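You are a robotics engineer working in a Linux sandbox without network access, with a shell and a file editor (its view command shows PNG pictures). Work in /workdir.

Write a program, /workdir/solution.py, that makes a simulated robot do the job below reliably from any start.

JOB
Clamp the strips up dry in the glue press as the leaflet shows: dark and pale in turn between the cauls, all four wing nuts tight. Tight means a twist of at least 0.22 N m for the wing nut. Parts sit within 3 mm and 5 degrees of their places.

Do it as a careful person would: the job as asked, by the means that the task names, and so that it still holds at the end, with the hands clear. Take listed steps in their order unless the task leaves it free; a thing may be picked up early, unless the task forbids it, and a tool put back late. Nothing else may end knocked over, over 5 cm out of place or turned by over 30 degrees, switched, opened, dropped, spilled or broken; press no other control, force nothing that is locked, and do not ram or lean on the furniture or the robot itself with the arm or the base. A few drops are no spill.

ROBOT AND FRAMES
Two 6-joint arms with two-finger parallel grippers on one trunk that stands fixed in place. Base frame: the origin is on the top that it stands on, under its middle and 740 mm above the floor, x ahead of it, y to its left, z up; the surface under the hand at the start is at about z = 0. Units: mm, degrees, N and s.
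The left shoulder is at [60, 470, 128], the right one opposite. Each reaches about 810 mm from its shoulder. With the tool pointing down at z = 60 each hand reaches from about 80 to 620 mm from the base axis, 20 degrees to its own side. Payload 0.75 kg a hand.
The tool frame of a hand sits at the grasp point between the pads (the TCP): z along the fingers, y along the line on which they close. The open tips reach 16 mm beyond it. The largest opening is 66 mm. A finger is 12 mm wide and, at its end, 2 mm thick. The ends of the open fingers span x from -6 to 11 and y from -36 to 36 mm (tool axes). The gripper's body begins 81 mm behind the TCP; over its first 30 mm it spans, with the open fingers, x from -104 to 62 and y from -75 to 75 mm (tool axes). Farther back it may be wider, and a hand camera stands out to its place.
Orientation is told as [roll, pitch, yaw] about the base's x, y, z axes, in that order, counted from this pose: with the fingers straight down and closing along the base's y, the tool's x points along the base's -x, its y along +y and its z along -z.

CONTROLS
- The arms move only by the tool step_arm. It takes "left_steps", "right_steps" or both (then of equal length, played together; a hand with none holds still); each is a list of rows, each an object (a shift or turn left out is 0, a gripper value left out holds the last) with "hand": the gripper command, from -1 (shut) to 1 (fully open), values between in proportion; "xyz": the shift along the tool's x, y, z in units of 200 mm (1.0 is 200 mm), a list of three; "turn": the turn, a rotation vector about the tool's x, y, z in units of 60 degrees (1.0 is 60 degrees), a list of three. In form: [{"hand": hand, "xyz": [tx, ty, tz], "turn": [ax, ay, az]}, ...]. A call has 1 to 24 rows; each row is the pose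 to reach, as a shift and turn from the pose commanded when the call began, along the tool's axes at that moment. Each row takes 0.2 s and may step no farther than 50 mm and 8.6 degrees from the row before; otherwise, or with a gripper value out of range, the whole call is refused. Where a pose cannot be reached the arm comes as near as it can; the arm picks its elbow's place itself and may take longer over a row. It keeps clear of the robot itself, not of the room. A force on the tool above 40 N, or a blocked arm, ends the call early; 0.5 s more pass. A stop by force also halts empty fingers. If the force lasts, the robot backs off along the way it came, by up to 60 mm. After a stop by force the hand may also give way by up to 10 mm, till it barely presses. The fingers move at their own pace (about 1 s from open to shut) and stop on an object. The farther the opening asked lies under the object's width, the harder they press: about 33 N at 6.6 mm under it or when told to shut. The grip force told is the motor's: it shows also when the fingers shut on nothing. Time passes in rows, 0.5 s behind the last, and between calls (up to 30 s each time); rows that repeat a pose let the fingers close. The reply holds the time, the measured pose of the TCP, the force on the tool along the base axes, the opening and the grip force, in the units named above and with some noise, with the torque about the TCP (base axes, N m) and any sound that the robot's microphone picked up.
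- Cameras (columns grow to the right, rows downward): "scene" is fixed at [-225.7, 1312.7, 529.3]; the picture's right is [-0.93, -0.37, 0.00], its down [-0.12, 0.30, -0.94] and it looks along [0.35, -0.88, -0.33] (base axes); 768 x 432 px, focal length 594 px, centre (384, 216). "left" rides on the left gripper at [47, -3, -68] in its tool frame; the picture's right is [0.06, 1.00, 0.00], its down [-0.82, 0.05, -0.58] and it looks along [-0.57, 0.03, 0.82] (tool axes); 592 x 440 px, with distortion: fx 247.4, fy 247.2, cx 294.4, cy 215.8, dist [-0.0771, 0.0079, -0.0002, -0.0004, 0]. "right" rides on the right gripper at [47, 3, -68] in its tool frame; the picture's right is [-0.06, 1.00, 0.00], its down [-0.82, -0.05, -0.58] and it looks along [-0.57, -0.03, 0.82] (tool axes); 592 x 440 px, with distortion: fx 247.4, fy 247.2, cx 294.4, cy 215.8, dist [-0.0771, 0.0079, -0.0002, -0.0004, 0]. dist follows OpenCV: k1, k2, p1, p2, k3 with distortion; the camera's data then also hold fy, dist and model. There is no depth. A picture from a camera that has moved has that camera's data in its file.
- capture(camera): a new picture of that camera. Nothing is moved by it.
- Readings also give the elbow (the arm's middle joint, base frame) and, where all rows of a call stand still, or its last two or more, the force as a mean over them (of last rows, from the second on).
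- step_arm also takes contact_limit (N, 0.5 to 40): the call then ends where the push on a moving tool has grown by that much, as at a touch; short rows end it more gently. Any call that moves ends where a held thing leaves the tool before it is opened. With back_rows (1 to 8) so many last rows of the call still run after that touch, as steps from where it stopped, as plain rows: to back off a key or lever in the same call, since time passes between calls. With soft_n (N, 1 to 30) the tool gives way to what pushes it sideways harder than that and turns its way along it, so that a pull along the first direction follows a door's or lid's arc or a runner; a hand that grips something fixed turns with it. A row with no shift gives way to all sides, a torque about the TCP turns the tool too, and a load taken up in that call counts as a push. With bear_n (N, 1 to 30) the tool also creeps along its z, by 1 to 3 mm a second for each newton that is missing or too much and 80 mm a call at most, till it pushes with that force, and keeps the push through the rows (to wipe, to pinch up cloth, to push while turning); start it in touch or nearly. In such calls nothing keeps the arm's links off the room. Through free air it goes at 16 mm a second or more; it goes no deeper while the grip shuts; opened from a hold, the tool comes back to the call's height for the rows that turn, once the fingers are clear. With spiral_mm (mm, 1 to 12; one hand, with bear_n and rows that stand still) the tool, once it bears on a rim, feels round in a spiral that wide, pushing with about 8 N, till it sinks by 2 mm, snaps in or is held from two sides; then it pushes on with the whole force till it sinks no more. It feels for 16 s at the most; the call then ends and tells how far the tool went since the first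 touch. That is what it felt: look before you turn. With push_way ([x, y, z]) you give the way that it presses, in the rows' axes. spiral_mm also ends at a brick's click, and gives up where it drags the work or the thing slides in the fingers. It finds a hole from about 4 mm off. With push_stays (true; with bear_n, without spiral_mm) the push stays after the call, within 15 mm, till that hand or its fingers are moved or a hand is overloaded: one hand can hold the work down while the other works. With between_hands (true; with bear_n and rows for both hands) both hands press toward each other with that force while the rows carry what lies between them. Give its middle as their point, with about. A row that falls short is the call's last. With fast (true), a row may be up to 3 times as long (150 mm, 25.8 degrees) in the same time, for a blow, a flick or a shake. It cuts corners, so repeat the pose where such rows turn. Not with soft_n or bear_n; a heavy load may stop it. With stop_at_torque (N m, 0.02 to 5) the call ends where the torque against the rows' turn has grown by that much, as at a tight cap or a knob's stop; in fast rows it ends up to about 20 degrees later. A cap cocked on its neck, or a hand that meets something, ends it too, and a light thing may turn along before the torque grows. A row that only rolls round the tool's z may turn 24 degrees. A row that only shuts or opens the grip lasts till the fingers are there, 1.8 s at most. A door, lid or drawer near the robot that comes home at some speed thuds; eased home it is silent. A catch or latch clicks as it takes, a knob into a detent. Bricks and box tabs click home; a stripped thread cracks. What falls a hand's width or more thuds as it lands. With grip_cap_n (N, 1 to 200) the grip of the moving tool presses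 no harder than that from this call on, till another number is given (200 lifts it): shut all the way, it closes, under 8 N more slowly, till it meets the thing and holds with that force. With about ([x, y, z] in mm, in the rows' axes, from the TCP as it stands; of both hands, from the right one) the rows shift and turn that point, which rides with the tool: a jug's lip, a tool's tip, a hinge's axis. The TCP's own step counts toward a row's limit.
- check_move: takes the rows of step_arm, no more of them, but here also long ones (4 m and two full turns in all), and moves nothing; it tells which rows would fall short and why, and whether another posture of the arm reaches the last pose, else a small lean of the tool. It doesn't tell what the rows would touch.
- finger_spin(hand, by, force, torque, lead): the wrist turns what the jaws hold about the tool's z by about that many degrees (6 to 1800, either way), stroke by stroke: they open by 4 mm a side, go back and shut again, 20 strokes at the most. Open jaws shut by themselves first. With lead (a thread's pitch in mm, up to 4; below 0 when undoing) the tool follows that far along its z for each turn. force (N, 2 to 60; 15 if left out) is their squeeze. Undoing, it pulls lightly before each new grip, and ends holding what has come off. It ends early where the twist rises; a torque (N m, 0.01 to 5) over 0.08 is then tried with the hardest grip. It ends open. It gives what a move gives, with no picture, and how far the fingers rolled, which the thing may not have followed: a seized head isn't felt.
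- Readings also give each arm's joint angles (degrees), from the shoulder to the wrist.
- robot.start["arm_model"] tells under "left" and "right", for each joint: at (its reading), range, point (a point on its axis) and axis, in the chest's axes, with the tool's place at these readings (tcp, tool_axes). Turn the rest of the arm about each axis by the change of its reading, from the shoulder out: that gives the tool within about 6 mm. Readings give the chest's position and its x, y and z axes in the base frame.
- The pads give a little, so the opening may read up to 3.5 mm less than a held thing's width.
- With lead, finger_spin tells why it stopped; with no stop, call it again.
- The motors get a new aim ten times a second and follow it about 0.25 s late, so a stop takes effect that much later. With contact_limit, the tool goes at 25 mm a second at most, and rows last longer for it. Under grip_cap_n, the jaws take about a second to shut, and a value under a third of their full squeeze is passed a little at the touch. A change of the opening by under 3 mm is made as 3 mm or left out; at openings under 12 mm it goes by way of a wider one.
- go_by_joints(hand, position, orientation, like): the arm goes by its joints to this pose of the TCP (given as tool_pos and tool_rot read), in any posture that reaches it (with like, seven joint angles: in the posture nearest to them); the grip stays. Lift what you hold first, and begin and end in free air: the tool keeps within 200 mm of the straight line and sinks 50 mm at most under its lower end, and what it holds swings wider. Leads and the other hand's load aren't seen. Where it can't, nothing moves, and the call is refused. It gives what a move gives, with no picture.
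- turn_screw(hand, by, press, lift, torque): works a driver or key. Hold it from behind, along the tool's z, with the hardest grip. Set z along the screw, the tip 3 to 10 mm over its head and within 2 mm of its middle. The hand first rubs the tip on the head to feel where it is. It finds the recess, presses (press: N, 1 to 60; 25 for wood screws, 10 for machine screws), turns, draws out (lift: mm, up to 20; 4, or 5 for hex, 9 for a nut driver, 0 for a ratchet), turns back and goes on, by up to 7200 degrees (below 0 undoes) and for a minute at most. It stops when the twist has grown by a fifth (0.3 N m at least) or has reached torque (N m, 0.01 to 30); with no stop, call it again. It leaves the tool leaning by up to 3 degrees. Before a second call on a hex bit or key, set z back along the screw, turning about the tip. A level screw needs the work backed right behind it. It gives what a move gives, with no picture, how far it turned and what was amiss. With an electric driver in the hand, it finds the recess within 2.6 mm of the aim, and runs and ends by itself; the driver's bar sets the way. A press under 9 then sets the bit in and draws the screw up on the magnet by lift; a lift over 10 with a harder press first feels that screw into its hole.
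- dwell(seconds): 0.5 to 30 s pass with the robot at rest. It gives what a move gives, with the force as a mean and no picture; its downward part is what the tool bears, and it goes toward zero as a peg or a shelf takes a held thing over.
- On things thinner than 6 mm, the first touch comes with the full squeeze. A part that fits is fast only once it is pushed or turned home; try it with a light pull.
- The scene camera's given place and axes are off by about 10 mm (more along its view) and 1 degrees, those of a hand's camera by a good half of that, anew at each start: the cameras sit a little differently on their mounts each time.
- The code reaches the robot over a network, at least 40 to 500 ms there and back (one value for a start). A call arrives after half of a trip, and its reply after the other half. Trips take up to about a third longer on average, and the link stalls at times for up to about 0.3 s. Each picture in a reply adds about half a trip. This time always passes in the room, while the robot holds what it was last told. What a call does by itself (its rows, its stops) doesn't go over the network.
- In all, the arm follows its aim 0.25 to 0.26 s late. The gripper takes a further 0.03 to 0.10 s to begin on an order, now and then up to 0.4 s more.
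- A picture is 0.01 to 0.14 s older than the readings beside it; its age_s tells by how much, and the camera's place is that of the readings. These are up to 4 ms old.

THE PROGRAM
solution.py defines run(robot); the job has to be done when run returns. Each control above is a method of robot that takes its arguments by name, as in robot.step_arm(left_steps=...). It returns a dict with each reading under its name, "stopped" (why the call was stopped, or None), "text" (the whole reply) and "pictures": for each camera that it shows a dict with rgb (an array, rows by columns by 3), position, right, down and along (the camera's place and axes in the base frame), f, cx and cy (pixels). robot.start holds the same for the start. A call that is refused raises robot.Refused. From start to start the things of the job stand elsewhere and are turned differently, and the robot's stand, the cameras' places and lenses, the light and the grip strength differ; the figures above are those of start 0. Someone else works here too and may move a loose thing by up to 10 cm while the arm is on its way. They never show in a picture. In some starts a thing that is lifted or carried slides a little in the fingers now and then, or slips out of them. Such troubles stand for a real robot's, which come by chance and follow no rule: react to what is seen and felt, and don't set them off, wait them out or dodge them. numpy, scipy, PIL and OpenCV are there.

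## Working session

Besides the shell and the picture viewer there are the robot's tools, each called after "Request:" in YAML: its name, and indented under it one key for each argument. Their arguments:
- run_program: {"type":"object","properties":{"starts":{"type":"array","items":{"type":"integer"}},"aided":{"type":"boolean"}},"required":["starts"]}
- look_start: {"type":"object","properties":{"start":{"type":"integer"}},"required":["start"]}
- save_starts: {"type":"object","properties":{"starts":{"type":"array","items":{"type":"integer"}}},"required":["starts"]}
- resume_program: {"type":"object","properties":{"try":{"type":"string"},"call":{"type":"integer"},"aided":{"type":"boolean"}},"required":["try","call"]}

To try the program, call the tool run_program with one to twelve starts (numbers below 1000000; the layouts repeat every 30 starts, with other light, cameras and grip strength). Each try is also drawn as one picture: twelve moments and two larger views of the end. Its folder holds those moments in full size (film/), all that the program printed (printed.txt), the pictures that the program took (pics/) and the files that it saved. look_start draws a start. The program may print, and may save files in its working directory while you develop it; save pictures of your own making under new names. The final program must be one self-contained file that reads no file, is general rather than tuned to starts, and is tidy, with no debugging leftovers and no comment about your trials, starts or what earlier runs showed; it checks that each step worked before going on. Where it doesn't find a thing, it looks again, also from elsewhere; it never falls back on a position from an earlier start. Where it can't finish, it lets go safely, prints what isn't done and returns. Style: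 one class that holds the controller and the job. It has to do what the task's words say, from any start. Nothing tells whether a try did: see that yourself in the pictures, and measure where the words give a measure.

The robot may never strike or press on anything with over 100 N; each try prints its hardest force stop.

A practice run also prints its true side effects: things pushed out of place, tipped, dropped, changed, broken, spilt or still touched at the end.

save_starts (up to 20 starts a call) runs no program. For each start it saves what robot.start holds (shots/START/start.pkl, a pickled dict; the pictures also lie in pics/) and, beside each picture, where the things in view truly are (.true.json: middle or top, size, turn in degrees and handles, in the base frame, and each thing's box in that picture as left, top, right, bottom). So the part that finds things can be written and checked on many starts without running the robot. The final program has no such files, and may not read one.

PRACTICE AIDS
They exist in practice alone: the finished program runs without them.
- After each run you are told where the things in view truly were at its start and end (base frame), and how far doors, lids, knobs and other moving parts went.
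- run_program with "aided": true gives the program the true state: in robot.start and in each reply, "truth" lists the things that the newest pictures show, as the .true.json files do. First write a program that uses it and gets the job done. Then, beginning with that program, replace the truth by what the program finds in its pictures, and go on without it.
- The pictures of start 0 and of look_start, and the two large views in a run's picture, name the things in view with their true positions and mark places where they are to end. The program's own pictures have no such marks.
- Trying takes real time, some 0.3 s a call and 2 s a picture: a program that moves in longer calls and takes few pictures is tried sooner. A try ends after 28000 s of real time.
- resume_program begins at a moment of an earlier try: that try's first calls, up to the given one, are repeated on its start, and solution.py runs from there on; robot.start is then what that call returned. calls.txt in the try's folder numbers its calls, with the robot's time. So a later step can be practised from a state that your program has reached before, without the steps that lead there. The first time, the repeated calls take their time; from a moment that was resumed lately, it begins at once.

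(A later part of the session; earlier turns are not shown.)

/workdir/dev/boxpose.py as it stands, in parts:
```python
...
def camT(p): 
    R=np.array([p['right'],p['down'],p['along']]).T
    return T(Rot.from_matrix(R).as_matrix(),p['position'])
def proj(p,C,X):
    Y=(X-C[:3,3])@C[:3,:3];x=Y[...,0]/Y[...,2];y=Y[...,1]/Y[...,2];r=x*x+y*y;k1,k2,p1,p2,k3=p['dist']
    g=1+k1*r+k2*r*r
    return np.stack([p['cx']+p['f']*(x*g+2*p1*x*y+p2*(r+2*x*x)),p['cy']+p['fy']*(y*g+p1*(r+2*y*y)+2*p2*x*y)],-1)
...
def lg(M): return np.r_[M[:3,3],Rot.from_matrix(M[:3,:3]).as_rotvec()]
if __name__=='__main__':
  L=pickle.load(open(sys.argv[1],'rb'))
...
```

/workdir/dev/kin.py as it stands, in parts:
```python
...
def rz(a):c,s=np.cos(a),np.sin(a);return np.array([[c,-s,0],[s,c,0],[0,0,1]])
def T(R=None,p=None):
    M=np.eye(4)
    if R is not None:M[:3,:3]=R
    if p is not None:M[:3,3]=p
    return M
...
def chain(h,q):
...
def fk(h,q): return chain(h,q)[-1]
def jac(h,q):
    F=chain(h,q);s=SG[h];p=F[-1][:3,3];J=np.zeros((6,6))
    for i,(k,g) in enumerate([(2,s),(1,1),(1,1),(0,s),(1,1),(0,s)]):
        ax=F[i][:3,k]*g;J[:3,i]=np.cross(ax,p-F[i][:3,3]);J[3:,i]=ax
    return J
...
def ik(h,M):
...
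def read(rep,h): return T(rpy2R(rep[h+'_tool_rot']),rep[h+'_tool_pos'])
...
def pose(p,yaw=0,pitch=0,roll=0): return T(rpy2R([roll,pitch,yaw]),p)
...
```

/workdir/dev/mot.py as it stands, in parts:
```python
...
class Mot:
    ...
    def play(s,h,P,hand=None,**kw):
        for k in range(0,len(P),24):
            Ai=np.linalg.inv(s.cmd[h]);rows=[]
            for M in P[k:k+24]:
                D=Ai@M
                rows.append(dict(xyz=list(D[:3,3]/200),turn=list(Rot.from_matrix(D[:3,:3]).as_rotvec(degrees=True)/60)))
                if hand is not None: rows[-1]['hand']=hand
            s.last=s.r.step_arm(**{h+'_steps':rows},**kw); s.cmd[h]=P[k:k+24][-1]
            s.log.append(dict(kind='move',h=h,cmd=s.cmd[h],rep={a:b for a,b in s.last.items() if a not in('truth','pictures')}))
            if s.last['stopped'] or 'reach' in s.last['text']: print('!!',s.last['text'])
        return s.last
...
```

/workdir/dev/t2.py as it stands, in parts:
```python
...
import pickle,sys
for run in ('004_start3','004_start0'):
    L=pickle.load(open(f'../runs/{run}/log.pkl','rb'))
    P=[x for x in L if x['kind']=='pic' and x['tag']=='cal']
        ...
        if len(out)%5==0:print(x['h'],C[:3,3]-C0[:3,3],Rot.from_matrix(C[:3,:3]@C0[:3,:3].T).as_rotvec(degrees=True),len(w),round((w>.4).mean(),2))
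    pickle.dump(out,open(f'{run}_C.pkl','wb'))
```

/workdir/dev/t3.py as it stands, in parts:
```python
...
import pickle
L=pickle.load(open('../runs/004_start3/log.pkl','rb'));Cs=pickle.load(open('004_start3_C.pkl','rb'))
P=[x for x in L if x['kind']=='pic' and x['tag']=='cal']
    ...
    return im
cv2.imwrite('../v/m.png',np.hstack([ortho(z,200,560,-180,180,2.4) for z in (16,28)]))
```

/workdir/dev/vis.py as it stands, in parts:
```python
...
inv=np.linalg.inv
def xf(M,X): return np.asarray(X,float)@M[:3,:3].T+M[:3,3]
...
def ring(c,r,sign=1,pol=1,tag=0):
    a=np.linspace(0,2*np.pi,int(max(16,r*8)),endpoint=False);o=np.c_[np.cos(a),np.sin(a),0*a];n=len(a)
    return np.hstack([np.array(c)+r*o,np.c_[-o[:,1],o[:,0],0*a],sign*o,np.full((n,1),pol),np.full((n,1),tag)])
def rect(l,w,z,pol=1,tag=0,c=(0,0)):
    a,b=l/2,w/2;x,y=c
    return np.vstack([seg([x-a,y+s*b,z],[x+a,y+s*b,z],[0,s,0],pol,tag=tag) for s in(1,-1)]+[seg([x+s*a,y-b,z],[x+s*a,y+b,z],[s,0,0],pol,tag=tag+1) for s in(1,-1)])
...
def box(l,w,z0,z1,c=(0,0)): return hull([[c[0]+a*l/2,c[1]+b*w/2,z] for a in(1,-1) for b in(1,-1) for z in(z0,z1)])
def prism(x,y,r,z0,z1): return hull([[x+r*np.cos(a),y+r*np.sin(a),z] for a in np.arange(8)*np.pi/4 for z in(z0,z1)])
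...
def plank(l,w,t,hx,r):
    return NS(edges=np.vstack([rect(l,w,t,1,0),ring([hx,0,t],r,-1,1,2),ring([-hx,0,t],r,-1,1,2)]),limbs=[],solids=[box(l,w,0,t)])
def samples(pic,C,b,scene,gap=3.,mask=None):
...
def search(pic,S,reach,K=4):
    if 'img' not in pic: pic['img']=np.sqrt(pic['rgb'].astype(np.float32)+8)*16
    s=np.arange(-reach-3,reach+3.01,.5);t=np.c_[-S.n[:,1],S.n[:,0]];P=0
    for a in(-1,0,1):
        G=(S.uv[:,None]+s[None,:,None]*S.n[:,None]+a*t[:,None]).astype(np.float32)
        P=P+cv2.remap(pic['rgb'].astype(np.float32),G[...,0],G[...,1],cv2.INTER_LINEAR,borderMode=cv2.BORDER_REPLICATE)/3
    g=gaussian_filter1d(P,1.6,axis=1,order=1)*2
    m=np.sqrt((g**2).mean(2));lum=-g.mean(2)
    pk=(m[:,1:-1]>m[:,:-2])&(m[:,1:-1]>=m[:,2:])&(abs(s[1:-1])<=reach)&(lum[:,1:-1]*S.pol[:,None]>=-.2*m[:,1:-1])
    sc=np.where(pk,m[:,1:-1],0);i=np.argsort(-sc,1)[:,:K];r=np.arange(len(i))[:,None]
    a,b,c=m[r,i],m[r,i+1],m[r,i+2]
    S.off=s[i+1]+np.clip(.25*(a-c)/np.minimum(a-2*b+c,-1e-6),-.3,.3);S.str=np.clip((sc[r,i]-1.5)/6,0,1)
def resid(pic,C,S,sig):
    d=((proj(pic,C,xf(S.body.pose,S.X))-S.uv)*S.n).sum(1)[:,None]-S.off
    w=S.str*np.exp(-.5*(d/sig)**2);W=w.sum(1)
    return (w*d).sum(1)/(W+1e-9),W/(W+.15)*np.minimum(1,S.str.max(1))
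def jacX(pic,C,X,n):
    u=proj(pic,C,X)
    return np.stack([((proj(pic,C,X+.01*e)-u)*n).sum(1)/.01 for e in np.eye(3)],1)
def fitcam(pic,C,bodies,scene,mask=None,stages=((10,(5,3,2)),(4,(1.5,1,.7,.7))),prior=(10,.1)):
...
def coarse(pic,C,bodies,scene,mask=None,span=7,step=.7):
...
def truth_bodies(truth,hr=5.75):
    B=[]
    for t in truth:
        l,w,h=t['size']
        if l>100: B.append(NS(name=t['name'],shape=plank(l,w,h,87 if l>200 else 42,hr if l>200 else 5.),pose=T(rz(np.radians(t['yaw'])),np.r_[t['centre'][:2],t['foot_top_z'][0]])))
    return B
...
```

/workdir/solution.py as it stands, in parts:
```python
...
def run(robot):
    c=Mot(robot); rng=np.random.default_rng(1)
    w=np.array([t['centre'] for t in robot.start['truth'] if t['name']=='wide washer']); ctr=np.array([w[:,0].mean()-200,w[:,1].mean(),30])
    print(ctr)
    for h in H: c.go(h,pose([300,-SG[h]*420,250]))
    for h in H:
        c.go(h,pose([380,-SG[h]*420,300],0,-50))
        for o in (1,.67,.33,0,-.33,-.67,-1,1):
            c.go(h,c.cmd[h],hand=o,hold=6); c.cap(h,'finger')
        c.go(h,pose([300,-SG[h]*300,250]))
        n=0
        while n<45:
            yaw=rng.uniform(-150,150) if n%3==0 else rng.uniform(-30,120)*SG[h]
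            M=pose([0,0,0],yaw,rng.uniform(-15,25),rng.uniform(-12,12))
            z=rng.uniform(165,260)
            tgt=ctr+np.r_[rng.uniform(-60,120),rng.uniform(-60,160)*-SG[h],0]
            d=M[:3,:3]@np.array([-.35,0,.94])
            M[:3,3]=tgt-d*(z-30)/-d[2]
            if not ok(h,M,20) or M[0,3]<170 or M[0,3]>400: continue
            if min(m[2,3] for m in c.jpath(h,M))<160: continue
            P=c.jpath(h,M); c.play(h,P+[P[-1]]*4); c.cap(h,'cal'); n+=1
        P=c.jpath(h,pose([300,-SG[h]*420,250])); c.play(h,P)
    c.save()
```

View /workdir/v/m.png

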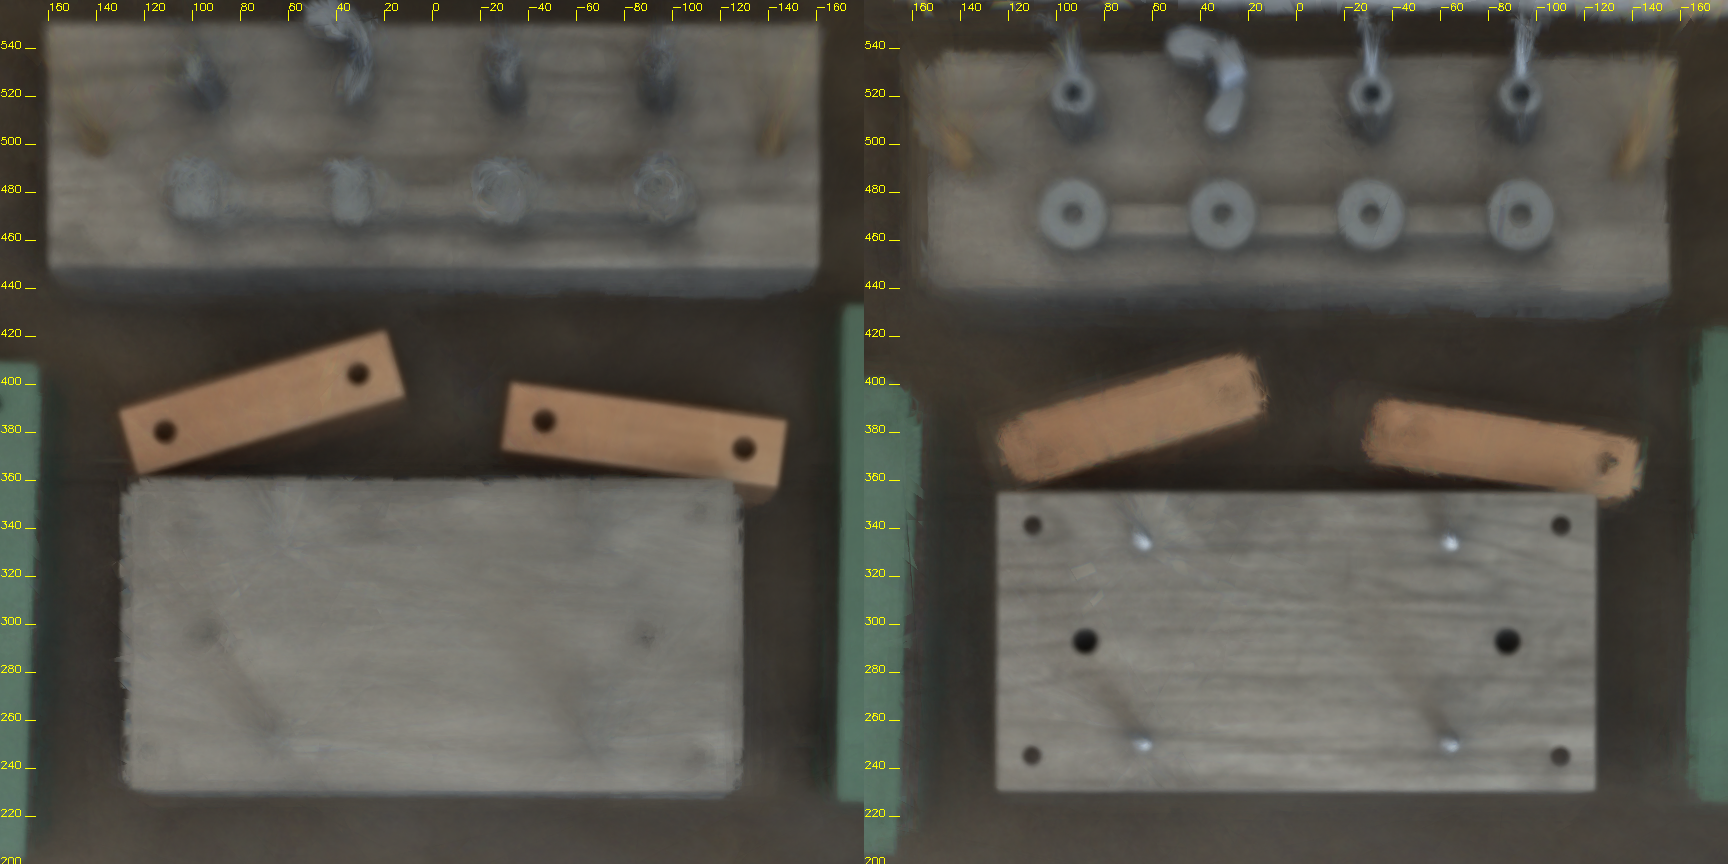

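```bash
cd /workdir/dev; cat > t4.py <<'E'
from vis import *
import pickle,json
L=pickle.load(open('../runs/004_start3/log.pkl','rb'));Cs=pickle.load(open('004_start3_C.pkl','rb'))
P=[x for x in L if x['kind']=='pic' and x['tag']=='cal']
X=np.array([521,31,25.]);c=[]
for x,C in zip(P,Cs):
    u=proj(x['pic'],C,X)
    if 30<u[0]<560 and 30<u[1]<410 and not (u[1]>170 and abs(u[0]-285)>60+(u[1]-180)*.2): c.append((np.linalg.norm(C[:3,3]-X),u,x))
c.sort(key=lambda a:a[0]);ims=[]
for d,u,x in c[:8]:
    ims.append(cv2.resize(cv2.getRectSubPix(x['pic']['rgb'][:,:,::-1].copy(),(70,70),tuple(u)),None,fx=3,fy=3,interpolation=cv2.INTER_CUBIC)[::-1,::-1])
rows=[np.hstack(ims)]
ims=[]
for s in range(20):
    d=pickle.load(open(f'../shots/{s}/start.pkl','rb'))
    for h in('left','right'):
        th=[t for t in json.load(open(f'../shots/{s}/pics/000_{h}.true.json'))['things'] if t['name']=='wide washer']
        if th:
            w=np.mean([t['centre'] for t in th],0)+[30,0,0];u=proj(d['pictures'][h],camT(d['pictures'][h]),w)
            im=cv2.resize(cv2.getRectSubPix(d['pictures'][h]['rgb'][:,:,::-1].copy(),(168,60),tuple(u)),None,fx=2,fy=2,interpolation=cv2.INTER_CUBIC)[::-1,::-1].copy()
        else: im=np.zeros((120,336,3),np.uint8)
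        cv2.putText(im,f'{s}{h[0]}',(2,14),0,.5,(0,255,255));ims.append(im)
rows+=[np.hstack(ims[i:i+5]) for i in range(0,40,5)]
cv2.imwrite('../v/m.png',np.vstack(rows))
E
python3 t4.py
```

```text
(no output)
```

View /workdir/v/m.png

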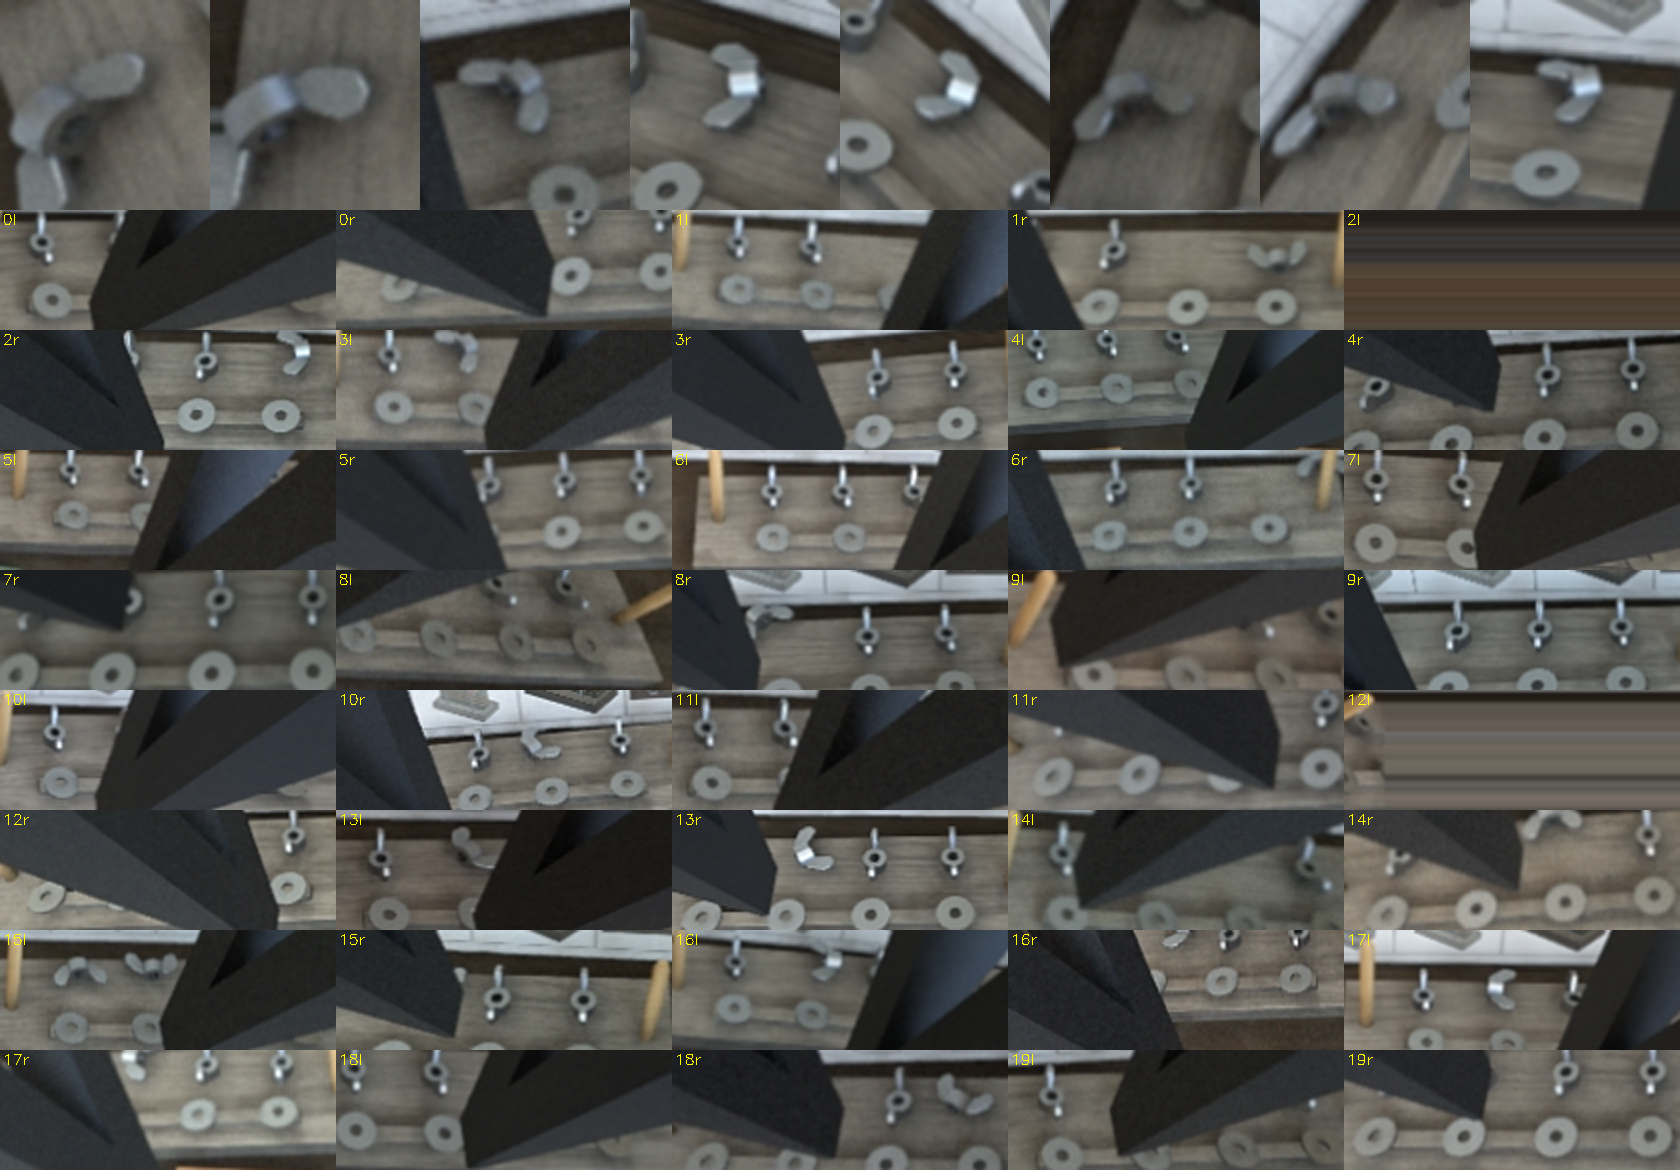

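```bash
cd /workdir/dev
cat > t5.py <<'E'
from vis import *
import pickle,sys
def press(l=124,w=250,z=28,px=88,pr=5.4,sx=48,sy=110,sr=4,ux=42,uy=64,uz=140,ur=4):
    E=[rect(l,w,z,1,0)]+[ring([0,s*px,z],pr,-1,1,2) for s in(1,-1)]+[ring([a*sx,b*sy,z],sr,-1,1,3) for a in(1,-1) for b in(1,-1)]
    st=[(a*ux,b*uy) for a in(1,-1) for b in(1,-1)]
    return NS(edges=np.vstack(E),limbs=[(x,y,z+3,uz-5,ur,0,4) for x,y in st],solids=[box(l,w,0,z)]+[prism(x,y,ur,z,uz) for x,y in st])
def rack(l=102,w=322,z=16,wz=29,wr=14,hr=4.5,wx=-28):
    E=[rect(l,w,z,1,0)]
    for y in(-93,-31,31,93): E+=[ring([wx,y,wz],wr,1,1,2),ring([wx,y,wz],hr,-1,1,3)]
    return NS(edges=np.vstack(E),limbs=[(0,s*140,20,92,5,0,4) for s in(1,-1)],solids=[box(l,w,0,z)]+[prism(0,s*140,5,z,105) for s in(1,-1)]+[box(50,20,16,45,(23,y)) for y in (-93,-31,31,93)])
def ba(P,Cs,B,masks,stages=((5,(2,1.2)),(3,(.8,.6))),fix=True):
    nb=len(B);B0=[b.pose.copy() for b in B]
    for reach,sigs in stages:
        V=[[S for S in (samples(x['pic'],C,b,B,mask=m) for b in B) if S] for x,C,m in zip(P,Cs,masks)]
        for x,SS in zip(P,V):
            for S in SS: search(x['pic'],S,reach)
        for sig in sigs:
          for it in range(2):
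            n=6*(nb+len(P));A=np.eye(n)*1e-3;g=np.zeros(n)
            for i,b in enumerate(B):
                W=np.diag([1,1,1e8,1e12,1e12,1e3]) if b.name not in('press','rack') else np.diag([1e-2,1e-2,1e8,1e12,1e12,1])
                A[6*i:6*i+6,6*i:6*i+6]+=W;g[6*i:6*i+6]+=W@np.r_[b.pose[:3,3]-B0[i][:3,3],Rot.from_matrix(b.pose[:3,:3]@B0[i][:3,:3].T).as_rotvec()]
            for k,(x,C,SS) in enumerate(zip(P,Cs,V)):
                for S in SS:
                    r,w=resid(x['pic'],C,S,sig);X=xf(S.body.pose,S.X);D=jacX(x['pic'],C,X,S.n)
                    J=np.c_[D,np.cross(X-S.body.pose[:3,3],D),-D,-np.cross(X-C[:3,3],D)]
                    i=[id(b) for b in B].index(id(S.body));ix=np.r_[6*i:6*i+6,6*(nb+k):6*(nb+k)+6]
                    A[np.ix_(ix,ix)]+=(J.T*w)@J/sig**2;g[ix]+=J.T@(w*r)/sig**2;S.r,S.w,S.D=r,w,D
            d=-np.linalg.solve(A,g).reshape(-1,6)
            up=lambda M,d:T(Rot.from_rotvec(d[3:]).as_matrix()@M[:3,:3],M[:3,3]+d[:3])
            for i,b in enumerate(B):b.pose=up(b.pose,d[i])
            for k in range(len(P)):Cs[k]=up(Cs[k],d[nb+k])
    return V
def report(V):
    D={}
    for SS in V:
        for S in SS:
            R=S.body.pose[:3,:3]
            for t in np.unique(S.tag):
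                k=S.tag==t;X=S.X[k]
                J=np.c_[(S.D[k]*(S.out[k]@R.T)).sum(1),S.D[k][:,2],np.ones(k.sum())]
                if t>=2: J=np.c_[J,S.D[k]@R[:,0]*np.sign(X[:,0]),S.D[k]@R[:,1]*np.sign(X[:,1])]
                D.setdefault((S.body.name,t),[]).append(np.c_[J,S.r[k],S.w[k]])
    for k in sorted(D):
        a=np.vstack(D[k]);w=np.sqrt(a[:,-1]);J=a[:,:-2]*w[:,None];r=a[:,-2]*w
        x=-np.linalg.solve(J.T@J+np.eye(J.shape[1])*1,J.T@r);j=np.delete(J,2,1);y=-np.linalg.solve(j.T@j+np.eye(j.shape[1]),j.T@r)
        print(k,len(a),'w %.2f rms %.2f'%(a[:,-1].mean(),np.sqrt((r**2).sum()/(w**2).sum())),'out,z,px,x,y',x,'| no px',y)
if __name__=='__main__':
  for run,pc,rc,yaw in (('004_start3',(292,0),(498,0),0),('004_start0',(248,-2),(453.7,0),.6)):
    L=pickle.load(open(f'../runs/{run}/log.pkl','rb'));Cs=pickle.load(open(f'{run}_C.pkl','rb'))
    P=[x for x in L if x['kind']=='pic' and x['tag']=='cal']
    tr={(t['name'],tuple(t['centre'])):t for x in P for t in x['truth']};B=truth_bodies(tr.values(),5.5)
    for b in B: b.shape=plank(210,44,12 if 'caul' in b.name else 10,88,5.75) if 'batten' not in b.name else plank(116,28,16,42,5)
    B+=[NS(name='press',shape=press(),pose=T(rz(np.radians(yaw)),[*pc,0])),NS(name='rack',shape=rack(),pose=T(rz(np.radians(yaw)),[*rc,0]))]
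    masks=[]
    for k,x in enumerate(P):
        mask=np.zeros((440,592),np.uint8);cv2.fillPoly(mask,[np.array([[215,160],[120,440],[0,440],[0,205]]),np.array([[355,165],[592,230],[592,440],[405,440]])],1);masks.append(mask>0)
        if run[-1]=='0' and x['h']=='right':
            pic=x['pic'];C0=camT(pic);C0=T(Rot.from_rotvec([2.8,3.4,0],degrees=True).as_matrix()@C0[:3,:3],C0[:3,3]+[0,0,-11])
            Cs[k]=fitcam(pic,coarse(pic,C0,B,B,masks[-1],span=4),B,B,masks[-1])[0]
    V=ba(P,Cs,B,masks);V=ba(P,Cs,B,masks,((3,(.8,.6)),));report(V)
    print([round(np.concatenate([S.w for S in SS]).mean(),2) for SS in V if np.concatenate([S.w for S in SS]).mean()<.65])
    for b in B[-2:]:print(b.name,lg(b.pose)*[1,1,1,57.3,57.3,57.3])
    pickle.dump((Cs,B),open(f'{run}_C2.pkl','wb'))
E
time python3 t5.py
```

```text
('cross batten', np.float64(0.0)) 6543 w 0.84 rms 0.21 out,z,px,x,y [-0.04 -0.02  0.15] | no px [ 0.14 -0.  ]
('cross batten', np.float64(1.0)) 1628 w 0.85 rms 0.24 out,z,px,x,y [-0.15 -0.33  0.27] | no px [ 0.15 -0.28]
('cross batten', np.float64(2.0)) 2080 w 0.82 rms 0.45 out,z,px,x,y [ 0.01 -0.14  0.36  0.05 -0.09] | no px [ 0.44 -0.15  0.05 -0.09]
('dark strip', np.float64(0.0)) 8178 w 0.80 rms 0.21 out,z,px,x,y [-0.29 -0.07  0.2 ] | no px [-0.07 -0.08]
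('dark strip', np.float64(1.0)) 1497 w 0.62 rms 0.30 out,z,px,x,y [-0.18  0.01  0.12] | no px [-0.06  0.06]
('dark strip', np.float64(2.0)) 1485 w 0.82 rms 0.44 out,z,px,x,y [0.37 0.12 0.15 0.01 0.14] | no px [0.54 0.12 0.01 0.15]
('green caul', np.float64(0.0)) 13206 w 0.86 rms 0.17 out,z,px,x,y [-0.23 -0.07  0.23] | no px [ 0.   -0.07]
('green caul', np.float64(1.0)) 2481 w 0.85 rms 0.19 out,z,px,x,y [-0.15  0.    0.13] | no px [-0.03  0.06]
('green caul', np.float64(2.0)) 2408 w 0.83 rms 0.44 out,z,px,x,y [ 0.11  0.07  0.33 -0.04  0.03] | no px [ 0.46  0.06 -0.04  0.05]
('pale strip', np.float64(0.0)) 9063 w 0.82 rms 0.20 out,z,px,x,y [-0.26 -0.03  0.27] | no px [ 0.05 -0.02]
('pale strip', np.float64(1.0)) 1637 w 0.81 rms 0.23 out,z,px,x,y [-0.29 -0.04  0.3 ] | no px [0.09 0.02]
('pale strip', np.float64(2.0)) 1627 w 0.77 rms 0.39 out,z,px,x,y [ 0.38  0.    0.05 -0.1   0.07] | no px [ 0.44  0.   -0.1   0.08]
('press', np.float64(0.0)) 4925 w 0.85 rms 0.21 out,z,px,x,y [-0.31 -0.17  0.23] | no px [-0.09 -0.1 ]
('press', np.float64(1.0)) 9159 w 0.79 rms 0.39 out,z,px,x,y [ 0.26 -0.44  0.09] | no px [ 0.35 -0.41]
('press', np.float64(2.0)) 1529 w 0.84 rms 0.38 out,z,px,x,y [-0.25 -0.11  0.47 -0.12 -0.03] | no px [ 0.24 -0.12 -0.11 -0.03]
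('press', np.float64(3.0)) 2089 w 0.84 rms 0.34 out,z,px,x,y [-0.12  0.51  0.31 -0.08  0.  ] | no px [ 0.2   0.5  -0.08  0.01]
('press', np.float64(4.0)) 12347 w 0.63 rms 0.51 out,z,px,x,y [-0.07  0.05  0.03 -0.02 -0.02] | no px [-0.04  0.05 -0.02 -0.02]
('rack', np.float64(0.0)) 1996 w 0.73 rms 0.60 out,z,px,x,y [-0.59  1.41  0.03] | no px [-0.56  1.43]
('rack', np.float64(1.0)) 5701 w 0.76 rms 0.51 out,z,px,x,y [-0.27  0.5  -0.06] | no px [-0.35  0.5 ]
('rack', np.float64(2.0)) 4225 w 0.69 rms 0.50 out,z,px,x,y [ 0.08  0.03 -0.09  0.83  0.08] | no px [-0.03  0.03  0.83  0.08]
('rack', np.float64(3.0)) 1464 w 0.73 rms 0.50 out,z,px,x,y [0.13 0.48 0.15 0.83 0.1 ] | no px [0.33 0.46 0.83 0.1 ]
('rack', np.float64(4.0)) 2936 w 0.66 rms 0.51 out,z,px,x,y [-0.07  0.01 -0.16  0.62  0.16] | no px [-0.2   0.01  0.53  0.16]
[]
press [293.01  -0.27  -0.     0.     0.    -0.02]
rack [499.28  -0.28   0.     0.     0.    -0.01]
('cross batten', np.float64(0.0)) 6870 w 0.86 rms 0.22 out,z,px,x,y [ 0.03 -0.01  0.08] | no px [ 0.12 -0.  ]
('cross batten', np.float64(1.0)) 1792 w 0.86 rms 0.23 out,z,px,x,y [-0.15 -0.27  0.28] | no px [ 0.16 -0.2 ]
('cross batten', np.float64(2.0)) 2327 w 0.82 rms 0.48 out,z,px,x,y [-0.01 -0.09  0.41  0.04 -0.07] | no px [ 0.45 -0.1   0.04 -0.07]
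('dark strip', np.float64(0.0)) 7560 w 0.77 rms 0.26 out,z,px,x,y [-0.44 -0.1   0.3 ] | no px [-0.1  -0.13]
('dark strip', np.float64(1.0)) 1609 w 0.72 rms 0.33 out,z,px,x,y [-0.24  0.    0.23] | no px [ 0.05 -0.  ]
('dark strip', np.float64(2.0)) 1480 w 0.83 rms 0.38 out,z,px,x,y [0.41 0.16 0.04 0.03 0.16] | no px [0.47 0.17 0.03 0.17]
('green caul', np.float64(0.0)) 14079 w 0.86 rms 0.16 out,z,px,x,y [-0.16 -0.08  0.13] | no px [-0.03 -0.08]
('green caul', np.float64(1.0)) 2600 w 0.86 rms 0.24 out,z,px,x,y [-0.25  0.04  0.18] | no px [-0.08  0.11]
('green caul', np.float64(2.0)) 2465 w 0.82 rms 0.49 out,z,px,x,y [ 0.07  0.07  0.39 -0.06  0.02] | no px [ 0.47  0.07 -0.07  0.03]
('pale strip', np.float64(0.0)) 9901 w 0.86 rms 0.19 out,z,px,x,y [-0.11  0.03  0.18] | no px [0.1  0.03]
('pale strip', np.float64(1.0)) 1474 w 0.86 rms 0.20 out,z,px,x,y [-0.11 -0.03  0.14] | no px [0.04 0.03]
('pale strip', np.float64(2.0)) 1568 w 0.82 rms 0.48 out,z,px,x,y [ 0.52  0.    0.05 -0.15  0.03] | no px [ 0.59  0.   -0.15  0.04]
('press', np.float64(0.0)) 5133 w 0.86 rms 0.22 out,z,px,x,y [-0.22 -0.2   0.14] | no px [-0.09 -0.14]
('press', np.float64(1.0)) 9315 w 0.81 rms 0.39 out,z,px,x,y [ 0.24 -0.65  0.14] | no px [ 0.36 -0.61]
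('press', np.float64(2.0)) 1609 w 0.83 rms 0.41 out,z,px,x,y [-0.19 -0.15  0.46 -0.1  -0.02] | no px [ 0.29 -0.15 -0.09 -0.02]
('press', np.float64(3.0)) 2055 w 0.85 rms 0.30 out,z,px,x,y [-0.1   0.37  0.29 -0.05  0.02] | no px [ 0.18  0.37 -0.06  0.02]
('press', np.float64(4.0)) 12218 w 0.67 rms 0.49 out,z,px,x,y [-0.11  0.27  0.1   0.01  0.  ] | no px [-0.03  0.24  0.01  0.  ]
('rack', np.float64(0.0)) 1756 w 0.77 rms 0.58 out,z,px,x,y [-0.52  1.58 -0.01] | no px [-0.53  1.56]
('rack', np.float64(1.0)) 6120 w 0.71 rms 0.60 out,z,px,x,y [-0.01  0.42 -0.35] | no px [-0.44  0.42]
('rack', np.float64(2.0)) 4765 w 0.76 rms 0.47 out,z,px,x,y [ 0.17  0.08 -0.14  0.71  0.06] | no px [0.01 0.08 0.71 0.06]
('rack', np.float64(3.0)) 1652 w 0.77 rms 0.51 out,z,px,x,y [0.11 0.44 0.16 0.75 0.1 ] | no px [0.3  0.42 0.75 0.1 ]
('rack', np.float64(4.0)) 2727 w 0.67 rms 0.54 out,z,px,x,y [-0.16  0.03 -0.13  0.73  0.2 ] | no px [-0.26  0.03  0.65  0.2 ]
[np.float64(0.57)]
press [242.85  -0.52  -0.     0.     0.    -0.02]
rack [454.93  -0.45   0.     0.     0.     0.58]
real	0m29.780s
user	0m29.455s
sys	0m0.480s
```

```bash
cd /workdir/dev; python3 - <<'E'
s=open('vis.py').read()
s=s.replace("pic['img']=np.sqrt(pic['rgb'].astype(np.float32)+8)*16","pic['img']=(pic['rgb'].astype(np.float32)/255)**2.2")
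s=s.replace("cv2.remap(pic['rgb'].astype(np.float32),G","cv2.remap(pic['img'],G")
s=s.replace("    a,b,c=m[r,i],m[r,i+1],m[r,i+2]\n","    a,b,c=m[r,i],m[r,i+1],m[r,i+2];sc=sc*116/(P[:,1:-1].mean(2)+.005)**.545\n")
open('vis.py','w').write(s)
s=open('t5.py').read()
s=s.replace("l=102,w=322,z=16","l=100,w=320,z=18").replace("88,5.75","88,5.5").replace("hr=4.5","hr=4.25").replace("pr=5.4","pr=5.5").replace("x,y',x,'| no px',y","x,y',x,'|',y").replace("print(k,len(a)","print(k[0],k[1]").replace("(248,-2),(453.7,0),.6","(243,0),(454,0),.6")
s=s.replace("('004_start3',(292,0)","('004_start3',(293,0)").replace("pose=T(rz(np.radians(yaw)),[*pc,0])","pose=T(None,[*pc,0])")
open('t5.py','w').write(s)
E
python3 t5.py | head -24
cat > t6.py <<'E'
from vis import *
import pickle
from scipy.optimize import least_squares
def rv(v):return Rot.from_rotvec(v).as_matrix()
for run in('004_start3','004_start0'):
    L=pickle.load(open(f'../runs/{run}/log.pkl','rb'));Cs,B=pickle.load(open(f'{run}_C2.pkl','rb'))
    P=[x for x in L if x['kind']=='pic' and x['tag']=='cal']
    for h in('left','right'):
        D=[(x,C) for x,C in zip(P,Cs) if x['h']==h]
        Mn=[inv(read(x['rep'],h))@camT(x['pic']) for x,C in D]
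        M=T(Rot.from_matrix([m[:3,:3] for m in Mn]).mean().as_matrix(),np.median([m[:3,3] for m in Mn],0))
        print(run,h,'mount',lg(M)*[1,1,1,57.3,57.3,57.3],np.std([m[:3,3] for m in Mn],0))
        Q=np.array([ik(h,camT(x['pic'])@inv(M)) for x,C in D]);Qc=np.array([ik(h,x['cmd']) for x,C in D])
        dq=np.sign(np.diff(Qc,axis=0,prepend=Qc[:1]))
        def grav(q):
            F=chain(h,q);pts=[(F[1]@[20,0,210,1],.8,1),(F[2]@[100,0,0,1],.32,2),(F[3]@[-50,0,0,1],.41,3),(F[4]@[50,0,0,1],.12,4),(F[6]@[-15,0,-110,1],.8,5)]
            t=np.zeros(6);J=jac(h,q)
            for j in range(6):
                for p,m,l in pts:
                    if l>=j:t[j]+=J[3:,j]@np.cross(p[:3]-F[j][:3,3],[0,0,-9.81*m])/1000
            return t
        G=np.array([grav(q) for q in Q])
        for name,use in(('off',[0]),('+grav',[0,1]),('+gain',[0,1,2]),('+dir',[0,1,2,3]),('+sgn',[0,1,2,3,4])):
            def f(p):
                r=[];a=p[6:].reshape(-1,6)
                for (x,C),q,g,s in zip(D,Q,G,dq):
                    feat=[1,g,(q-Q.mean(0))/57.3,s,np.tanh(g/.05)]
                    E=fk(h,q+sum(a[i]*feat[u] for i,u in enumerate(use)))@T(rv(p[3:6]/57.3),p[:3])@M
                    r.append(np.r_[C[:3,3]-E[:3,3],Rot.from_matrix(C[:3,:3]@E[:3,:3].T).as_rotvec(degrees=True)*4])
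                f.r=np.array(r);return np.r_[f.r.ravel(),p[:3]/10,p[3:6]/1,p[6:]/4]
            s=least_squares(f,np.zeros(6+6*len(use)),loss='soft_l1');f(s.x)
            print(name,'rms',f.r.std(0)/[1,1,1,4,4,4],'mount',s.x[:6])
            if name in('+grav','+sgn'):print(s.x[6:].reshape(-1,6))
E
python3 t6.py
```

```text
cross batten 0.0 w 0.84 rms 0.22 out,z,px,x,y [-0.18  0.05 -0.03] | [-0.21  0.05]
cross batten 1.0 w 0.85 rms 0.19 out,z,px,x,y [-0.12  0.01 -0.03] | [-0.15  0.01]
cross batten 2.0 w 0.85 rms 0.17 out,z,px,x,y [-0.17  0.07  0.15  0.07 -0.06] | [ 0.01  0.07  0.08 -0.06]
dark strip 0.0 w 0.81 rms 0.25 out,z,px,x,y [-0.26 -0.08  0.03] | [-0.23 -0.08]
dark strip 1.0 w 0.65 rms 0.26 out,z,px,x,y [ 0.08  0.06 -0.05] | [0.02 0.04]
dark strip 2.0 w 0.84 rms 0.30 out,z,px,x,y [-0.16 -0.01  0.01  0.2   0.18] | [-0.14 -0.01  0.2   0.18]
green caul 0.0 w 0.85 rms 0.22 out,z,px,x,y [-0.13 -0.04 -0.06] | [-0.19 -0.04]
green caul 1.0 w 0.85 rms 0.17 out,z,px,x,y [-0.04  0.02  0.05] | [0.   0.04]
green caul 2.0 w 0.85 rms 0.27 out,z,px,x,y [-0.33  0.07  0.14  0.15  0.04] | [-0.18  0.06  0.15  0.05]
pale strip 0.0 w 0.83 rms 0.17 out,z,px,x,y [-0.12 -0.04 -0.01] | [-0.14 -0.04]
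pale strip 1.0 w 0.82 rms 0.19 out,z,px,x,y [-0.15  0.04  0.17] | [0.06 0.07]
pale strip 2.0 w 0.79 rms 0.26 out,z,px,x,y [-0.09  0.02 -0.05  0.16  0.08] | [-0.15  0.02  0.16  0.07]
press 0.0 w 0.85 rms 0.26 out,z,px,x,y [-0.19 -0.08 -0.01] | [-0.2  -0.09]
press 1.0 w 0.81 rms 0.32 out,z,px,x,y [ 0.27 -0.44 -0.05] | [ 0.22 -0.46]
press 2.0 w 0.86 rms 0.21 out,z,px,x,y [-0.29 -0.04  0.14 -0.14  0.04] | [-0.14 -0.04 -0.14  0.04]
press 3.0 w 0.84 rms 0.35 out,z,px,x,y [-0.12  0.62  0.05 -0.02  0.13] | [-0.06  0.62 -0.02  0.13]
press 4.0 w 0.58 rms 0.52 out,z,px,x,y [-0.11  0.09  0.03  0.02 -0.01] | [-0.09  0.09  0.02 -0.01]
rack 0.0 w 0.82 rms 0.19 out,z,px,x,y [0.03 0.03 0.06] | [0.09 0.08]
rack 1.0 w 0.80 rms 0.29 out,z,px,x,y [ 0.08 -0.15  0.04] | [ 0.14 -0.15]
rack 2.0 w 0.72 rms 0.35 out,z,px,x,y [ 0.02  0.53 -0.14  0.07  0.07] | [-0.16  0.53  0.07  0.08]
rack 3.0 w 0.71 rms 0.51 out,z,px,x,y [-0.24  0.88  0.04  0.08  0.09] | [-0.18  0.87  0.08  0.09]
rack 4.0 w 0.64 rms 0.53 out,z,px,x,y [-0.18 -0.   -0.17  0.35  0.13] | [-0.33 -0.    0.25  0.12]
[]
press [292.72  -0.24  -0.     0.     0.    -0.02]
004_start3 left mount [ 46.97  -2.88 -68.49 -28.01 -26.42  83.61] [0.21 0.24 0.14]
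off rms [0.36 0.29 0.32 0.07 0.07 0.04] mount [ 5.75  4.39 -1.02 -0.54 -0.3   0.07]
+grav rms [0.36 0.3  0.31 0.06 0.06 0.04] mount [ 5.8   4.39 -1.18 -0.54 -0.28  0.07]
[[-0.34  0.14 -0.23  0.55  0.74 -1.09]
 [-0.    0.    0.   -0.19 -0.2  -0.73]]
+gain rms [0.36 0.3  0.31 0.06 0.06 0.04] mount [ 5.67  4.39 -0.97 -0.53 -0.3   0.07]
+dir rms [0.36 0.3  0.3  0.05 0.06 0.04] mount [ 5.68  4.38 -0.97 -0.53 -0.3   0.07]
+sgn rms [0.36 0.3  0.3  0.05 0.06 0.04] mount [ 5.68  4.38 -0.97 -0.53 -0.29  0.07]
[[-0.34  0.03 -0.18  0.55  0.78 -1.09]
 [-0.    0.01  0.03 -0.18 -0.14 -0.03]
 [ 0.07 -0.02  0.09  0.07  0.14 -0.01]
 [-0.    0.01 -0.01  0.    0.    0.02]
 [-0.    0.03 -0.18  0.01  0.02 -0.04]]
004_start3 right mount [ 46.78   2.71 -68.19 -26.88 -28.45  90.22] [0.21 0.33 0.16]
off rms [0.55 1.03 0.98 0.1  0.1  0.04] mount [ 2.55 -2.17 -0.78  0.2  -0.26  0.17]
+grav rms [0.47 1.12 0.44 0.15 0.08 0.04] mount [ 2.41 -2.11 -0.3   0.19 -0.28  0.17]
[[ 0.44 -1.11  2.79  0.4  -1.18  3.75]
 [-0.    0.06 -0.59  0.34  0.71 -0.74]]
+gain rms [0.55 0.97 0.43 0.14 0.09 0.06] mount [ 2.54 -2.02  0.36  0.2  -0.2   0.17]
+dir rms [0.56 0.96 0.42 0.14 0.09 0.06] mount [ 2.56 -2.01  0.35  0.21 -0.19  0.17]
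+sgn rms [0.55 0.97 0.43 0.13 0.09 0.06] mount [ 2.53 -1.99  0.28  0.2  -0.2   0.17]
[[ 0.42 -0.99  1.5   0.39 -1.09  3.74]
 [ 0.    0.19 -0.65 -0.39  0.42  0.02]
 [ 0.28 -0.92 -0.22 -0.44 -0.71  0.01]
 [-0.   -0.02 -0.03 -0.01  0.01  0.02]
 [ 0.   -0.99  1.5   0.01 -0.07 -0.07]]
004_start0 left mount [ 47.19  -2.78 -68.46 -28.09 -26.47  83.65] [0.19 0.23 0.15]
off rms [0.33 0.3  0.3  0.05 0.06 0.03] mount [-1.77  1.83 -0.16 -0.5   0.05  0.12]
+grav rms [0.33 0.32 0.22 0.04 0.06 0.03] mount [-1.73  1.84 -0.34 -0.5   0.05  0.12]
[[ 0.08  0.13 -0.89 -0.43  0.11 -2.21]
 [-0.   -0.01  0.21 -0.13 -0.41  0.42]]
+gain rms [0.33 0.28 0.2  0.04 0.06 0.04] mount [-1.82  1.88 -0.39 -0.5   0.02  0.12]
+dir rms [0.31 0.28 0.2  0.04 0.06 0.04] mount [-1.8   1.87 -0.43 -0.5   0.02  0.12]
+sgn rms [0.31 0.28 0.2  0.04 0.06 0.04] mount [-1.8   1.88 -0.41 -0.5   0.02  0.12]
[[ 0.08  0.09 -0.33 -0.42  0.12 -2.21]
 [ 0.   -0.01  0.15  0.26 -0.36  0.04]
 [-0.14  0.14  0.13  0.22  0.1  -0.01]
 [ 0.01 -0.01 -0.    0.    0.    0.01]
 [-0.    0.09 -0.33 -0.01  0.01  0.04]]
004_start0 right mount [ 47.17   2.97 -68.22 -26.86 -28.54  90.22] [0.23 0.26 0.17]
off rms [0.77 0.52 0.9  0.08 0.07 0.03] mount [-4.36  5.93 12.03 -0.17 -0.   -0.11]
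+grav rms [0.8  0.56 0.6  0.09 0.07 0.03] mount [-4.36  5.93 12.26 -0.17  0.01 -0.11]
[[-1.57 -1.02  2.92  4.35 -0.29 -1.92]
 [ 0.    0.03 -0.49 -0.02  0.49  0.09]]
+gain rms [0.5  0.37 0.5  0.09 0.07 0.1 ] mount [-4.28  5.86 13.03 -0.17  0.06 -0.11]
+dir rms [0.49 0.37 0.49 0.09 0.07 0.09] mount [-4.27  5.86 13.05 -0.17  0.07 -0.11]
+sgn rms [0.49 0.37 0.49 0.09 0.07 0.09] mount [-4.26  5.86 12.98 -0.17  0.06 -0.11]
[[-1.57 -1.27  1.79  4.32 -0.19 -1.91]
 [ 0.    0.26 -0.68 -0.78  0.48 -0.06]
 [ 0.66 -1.43 -0.17 -0.38 -0.38 -0.  ]
 [ 0.   -0.01 -0.01  0.   -0.    0.04]
 [ 0.   -1.27  1.79  0.01 -0.04 -0.02]]
```

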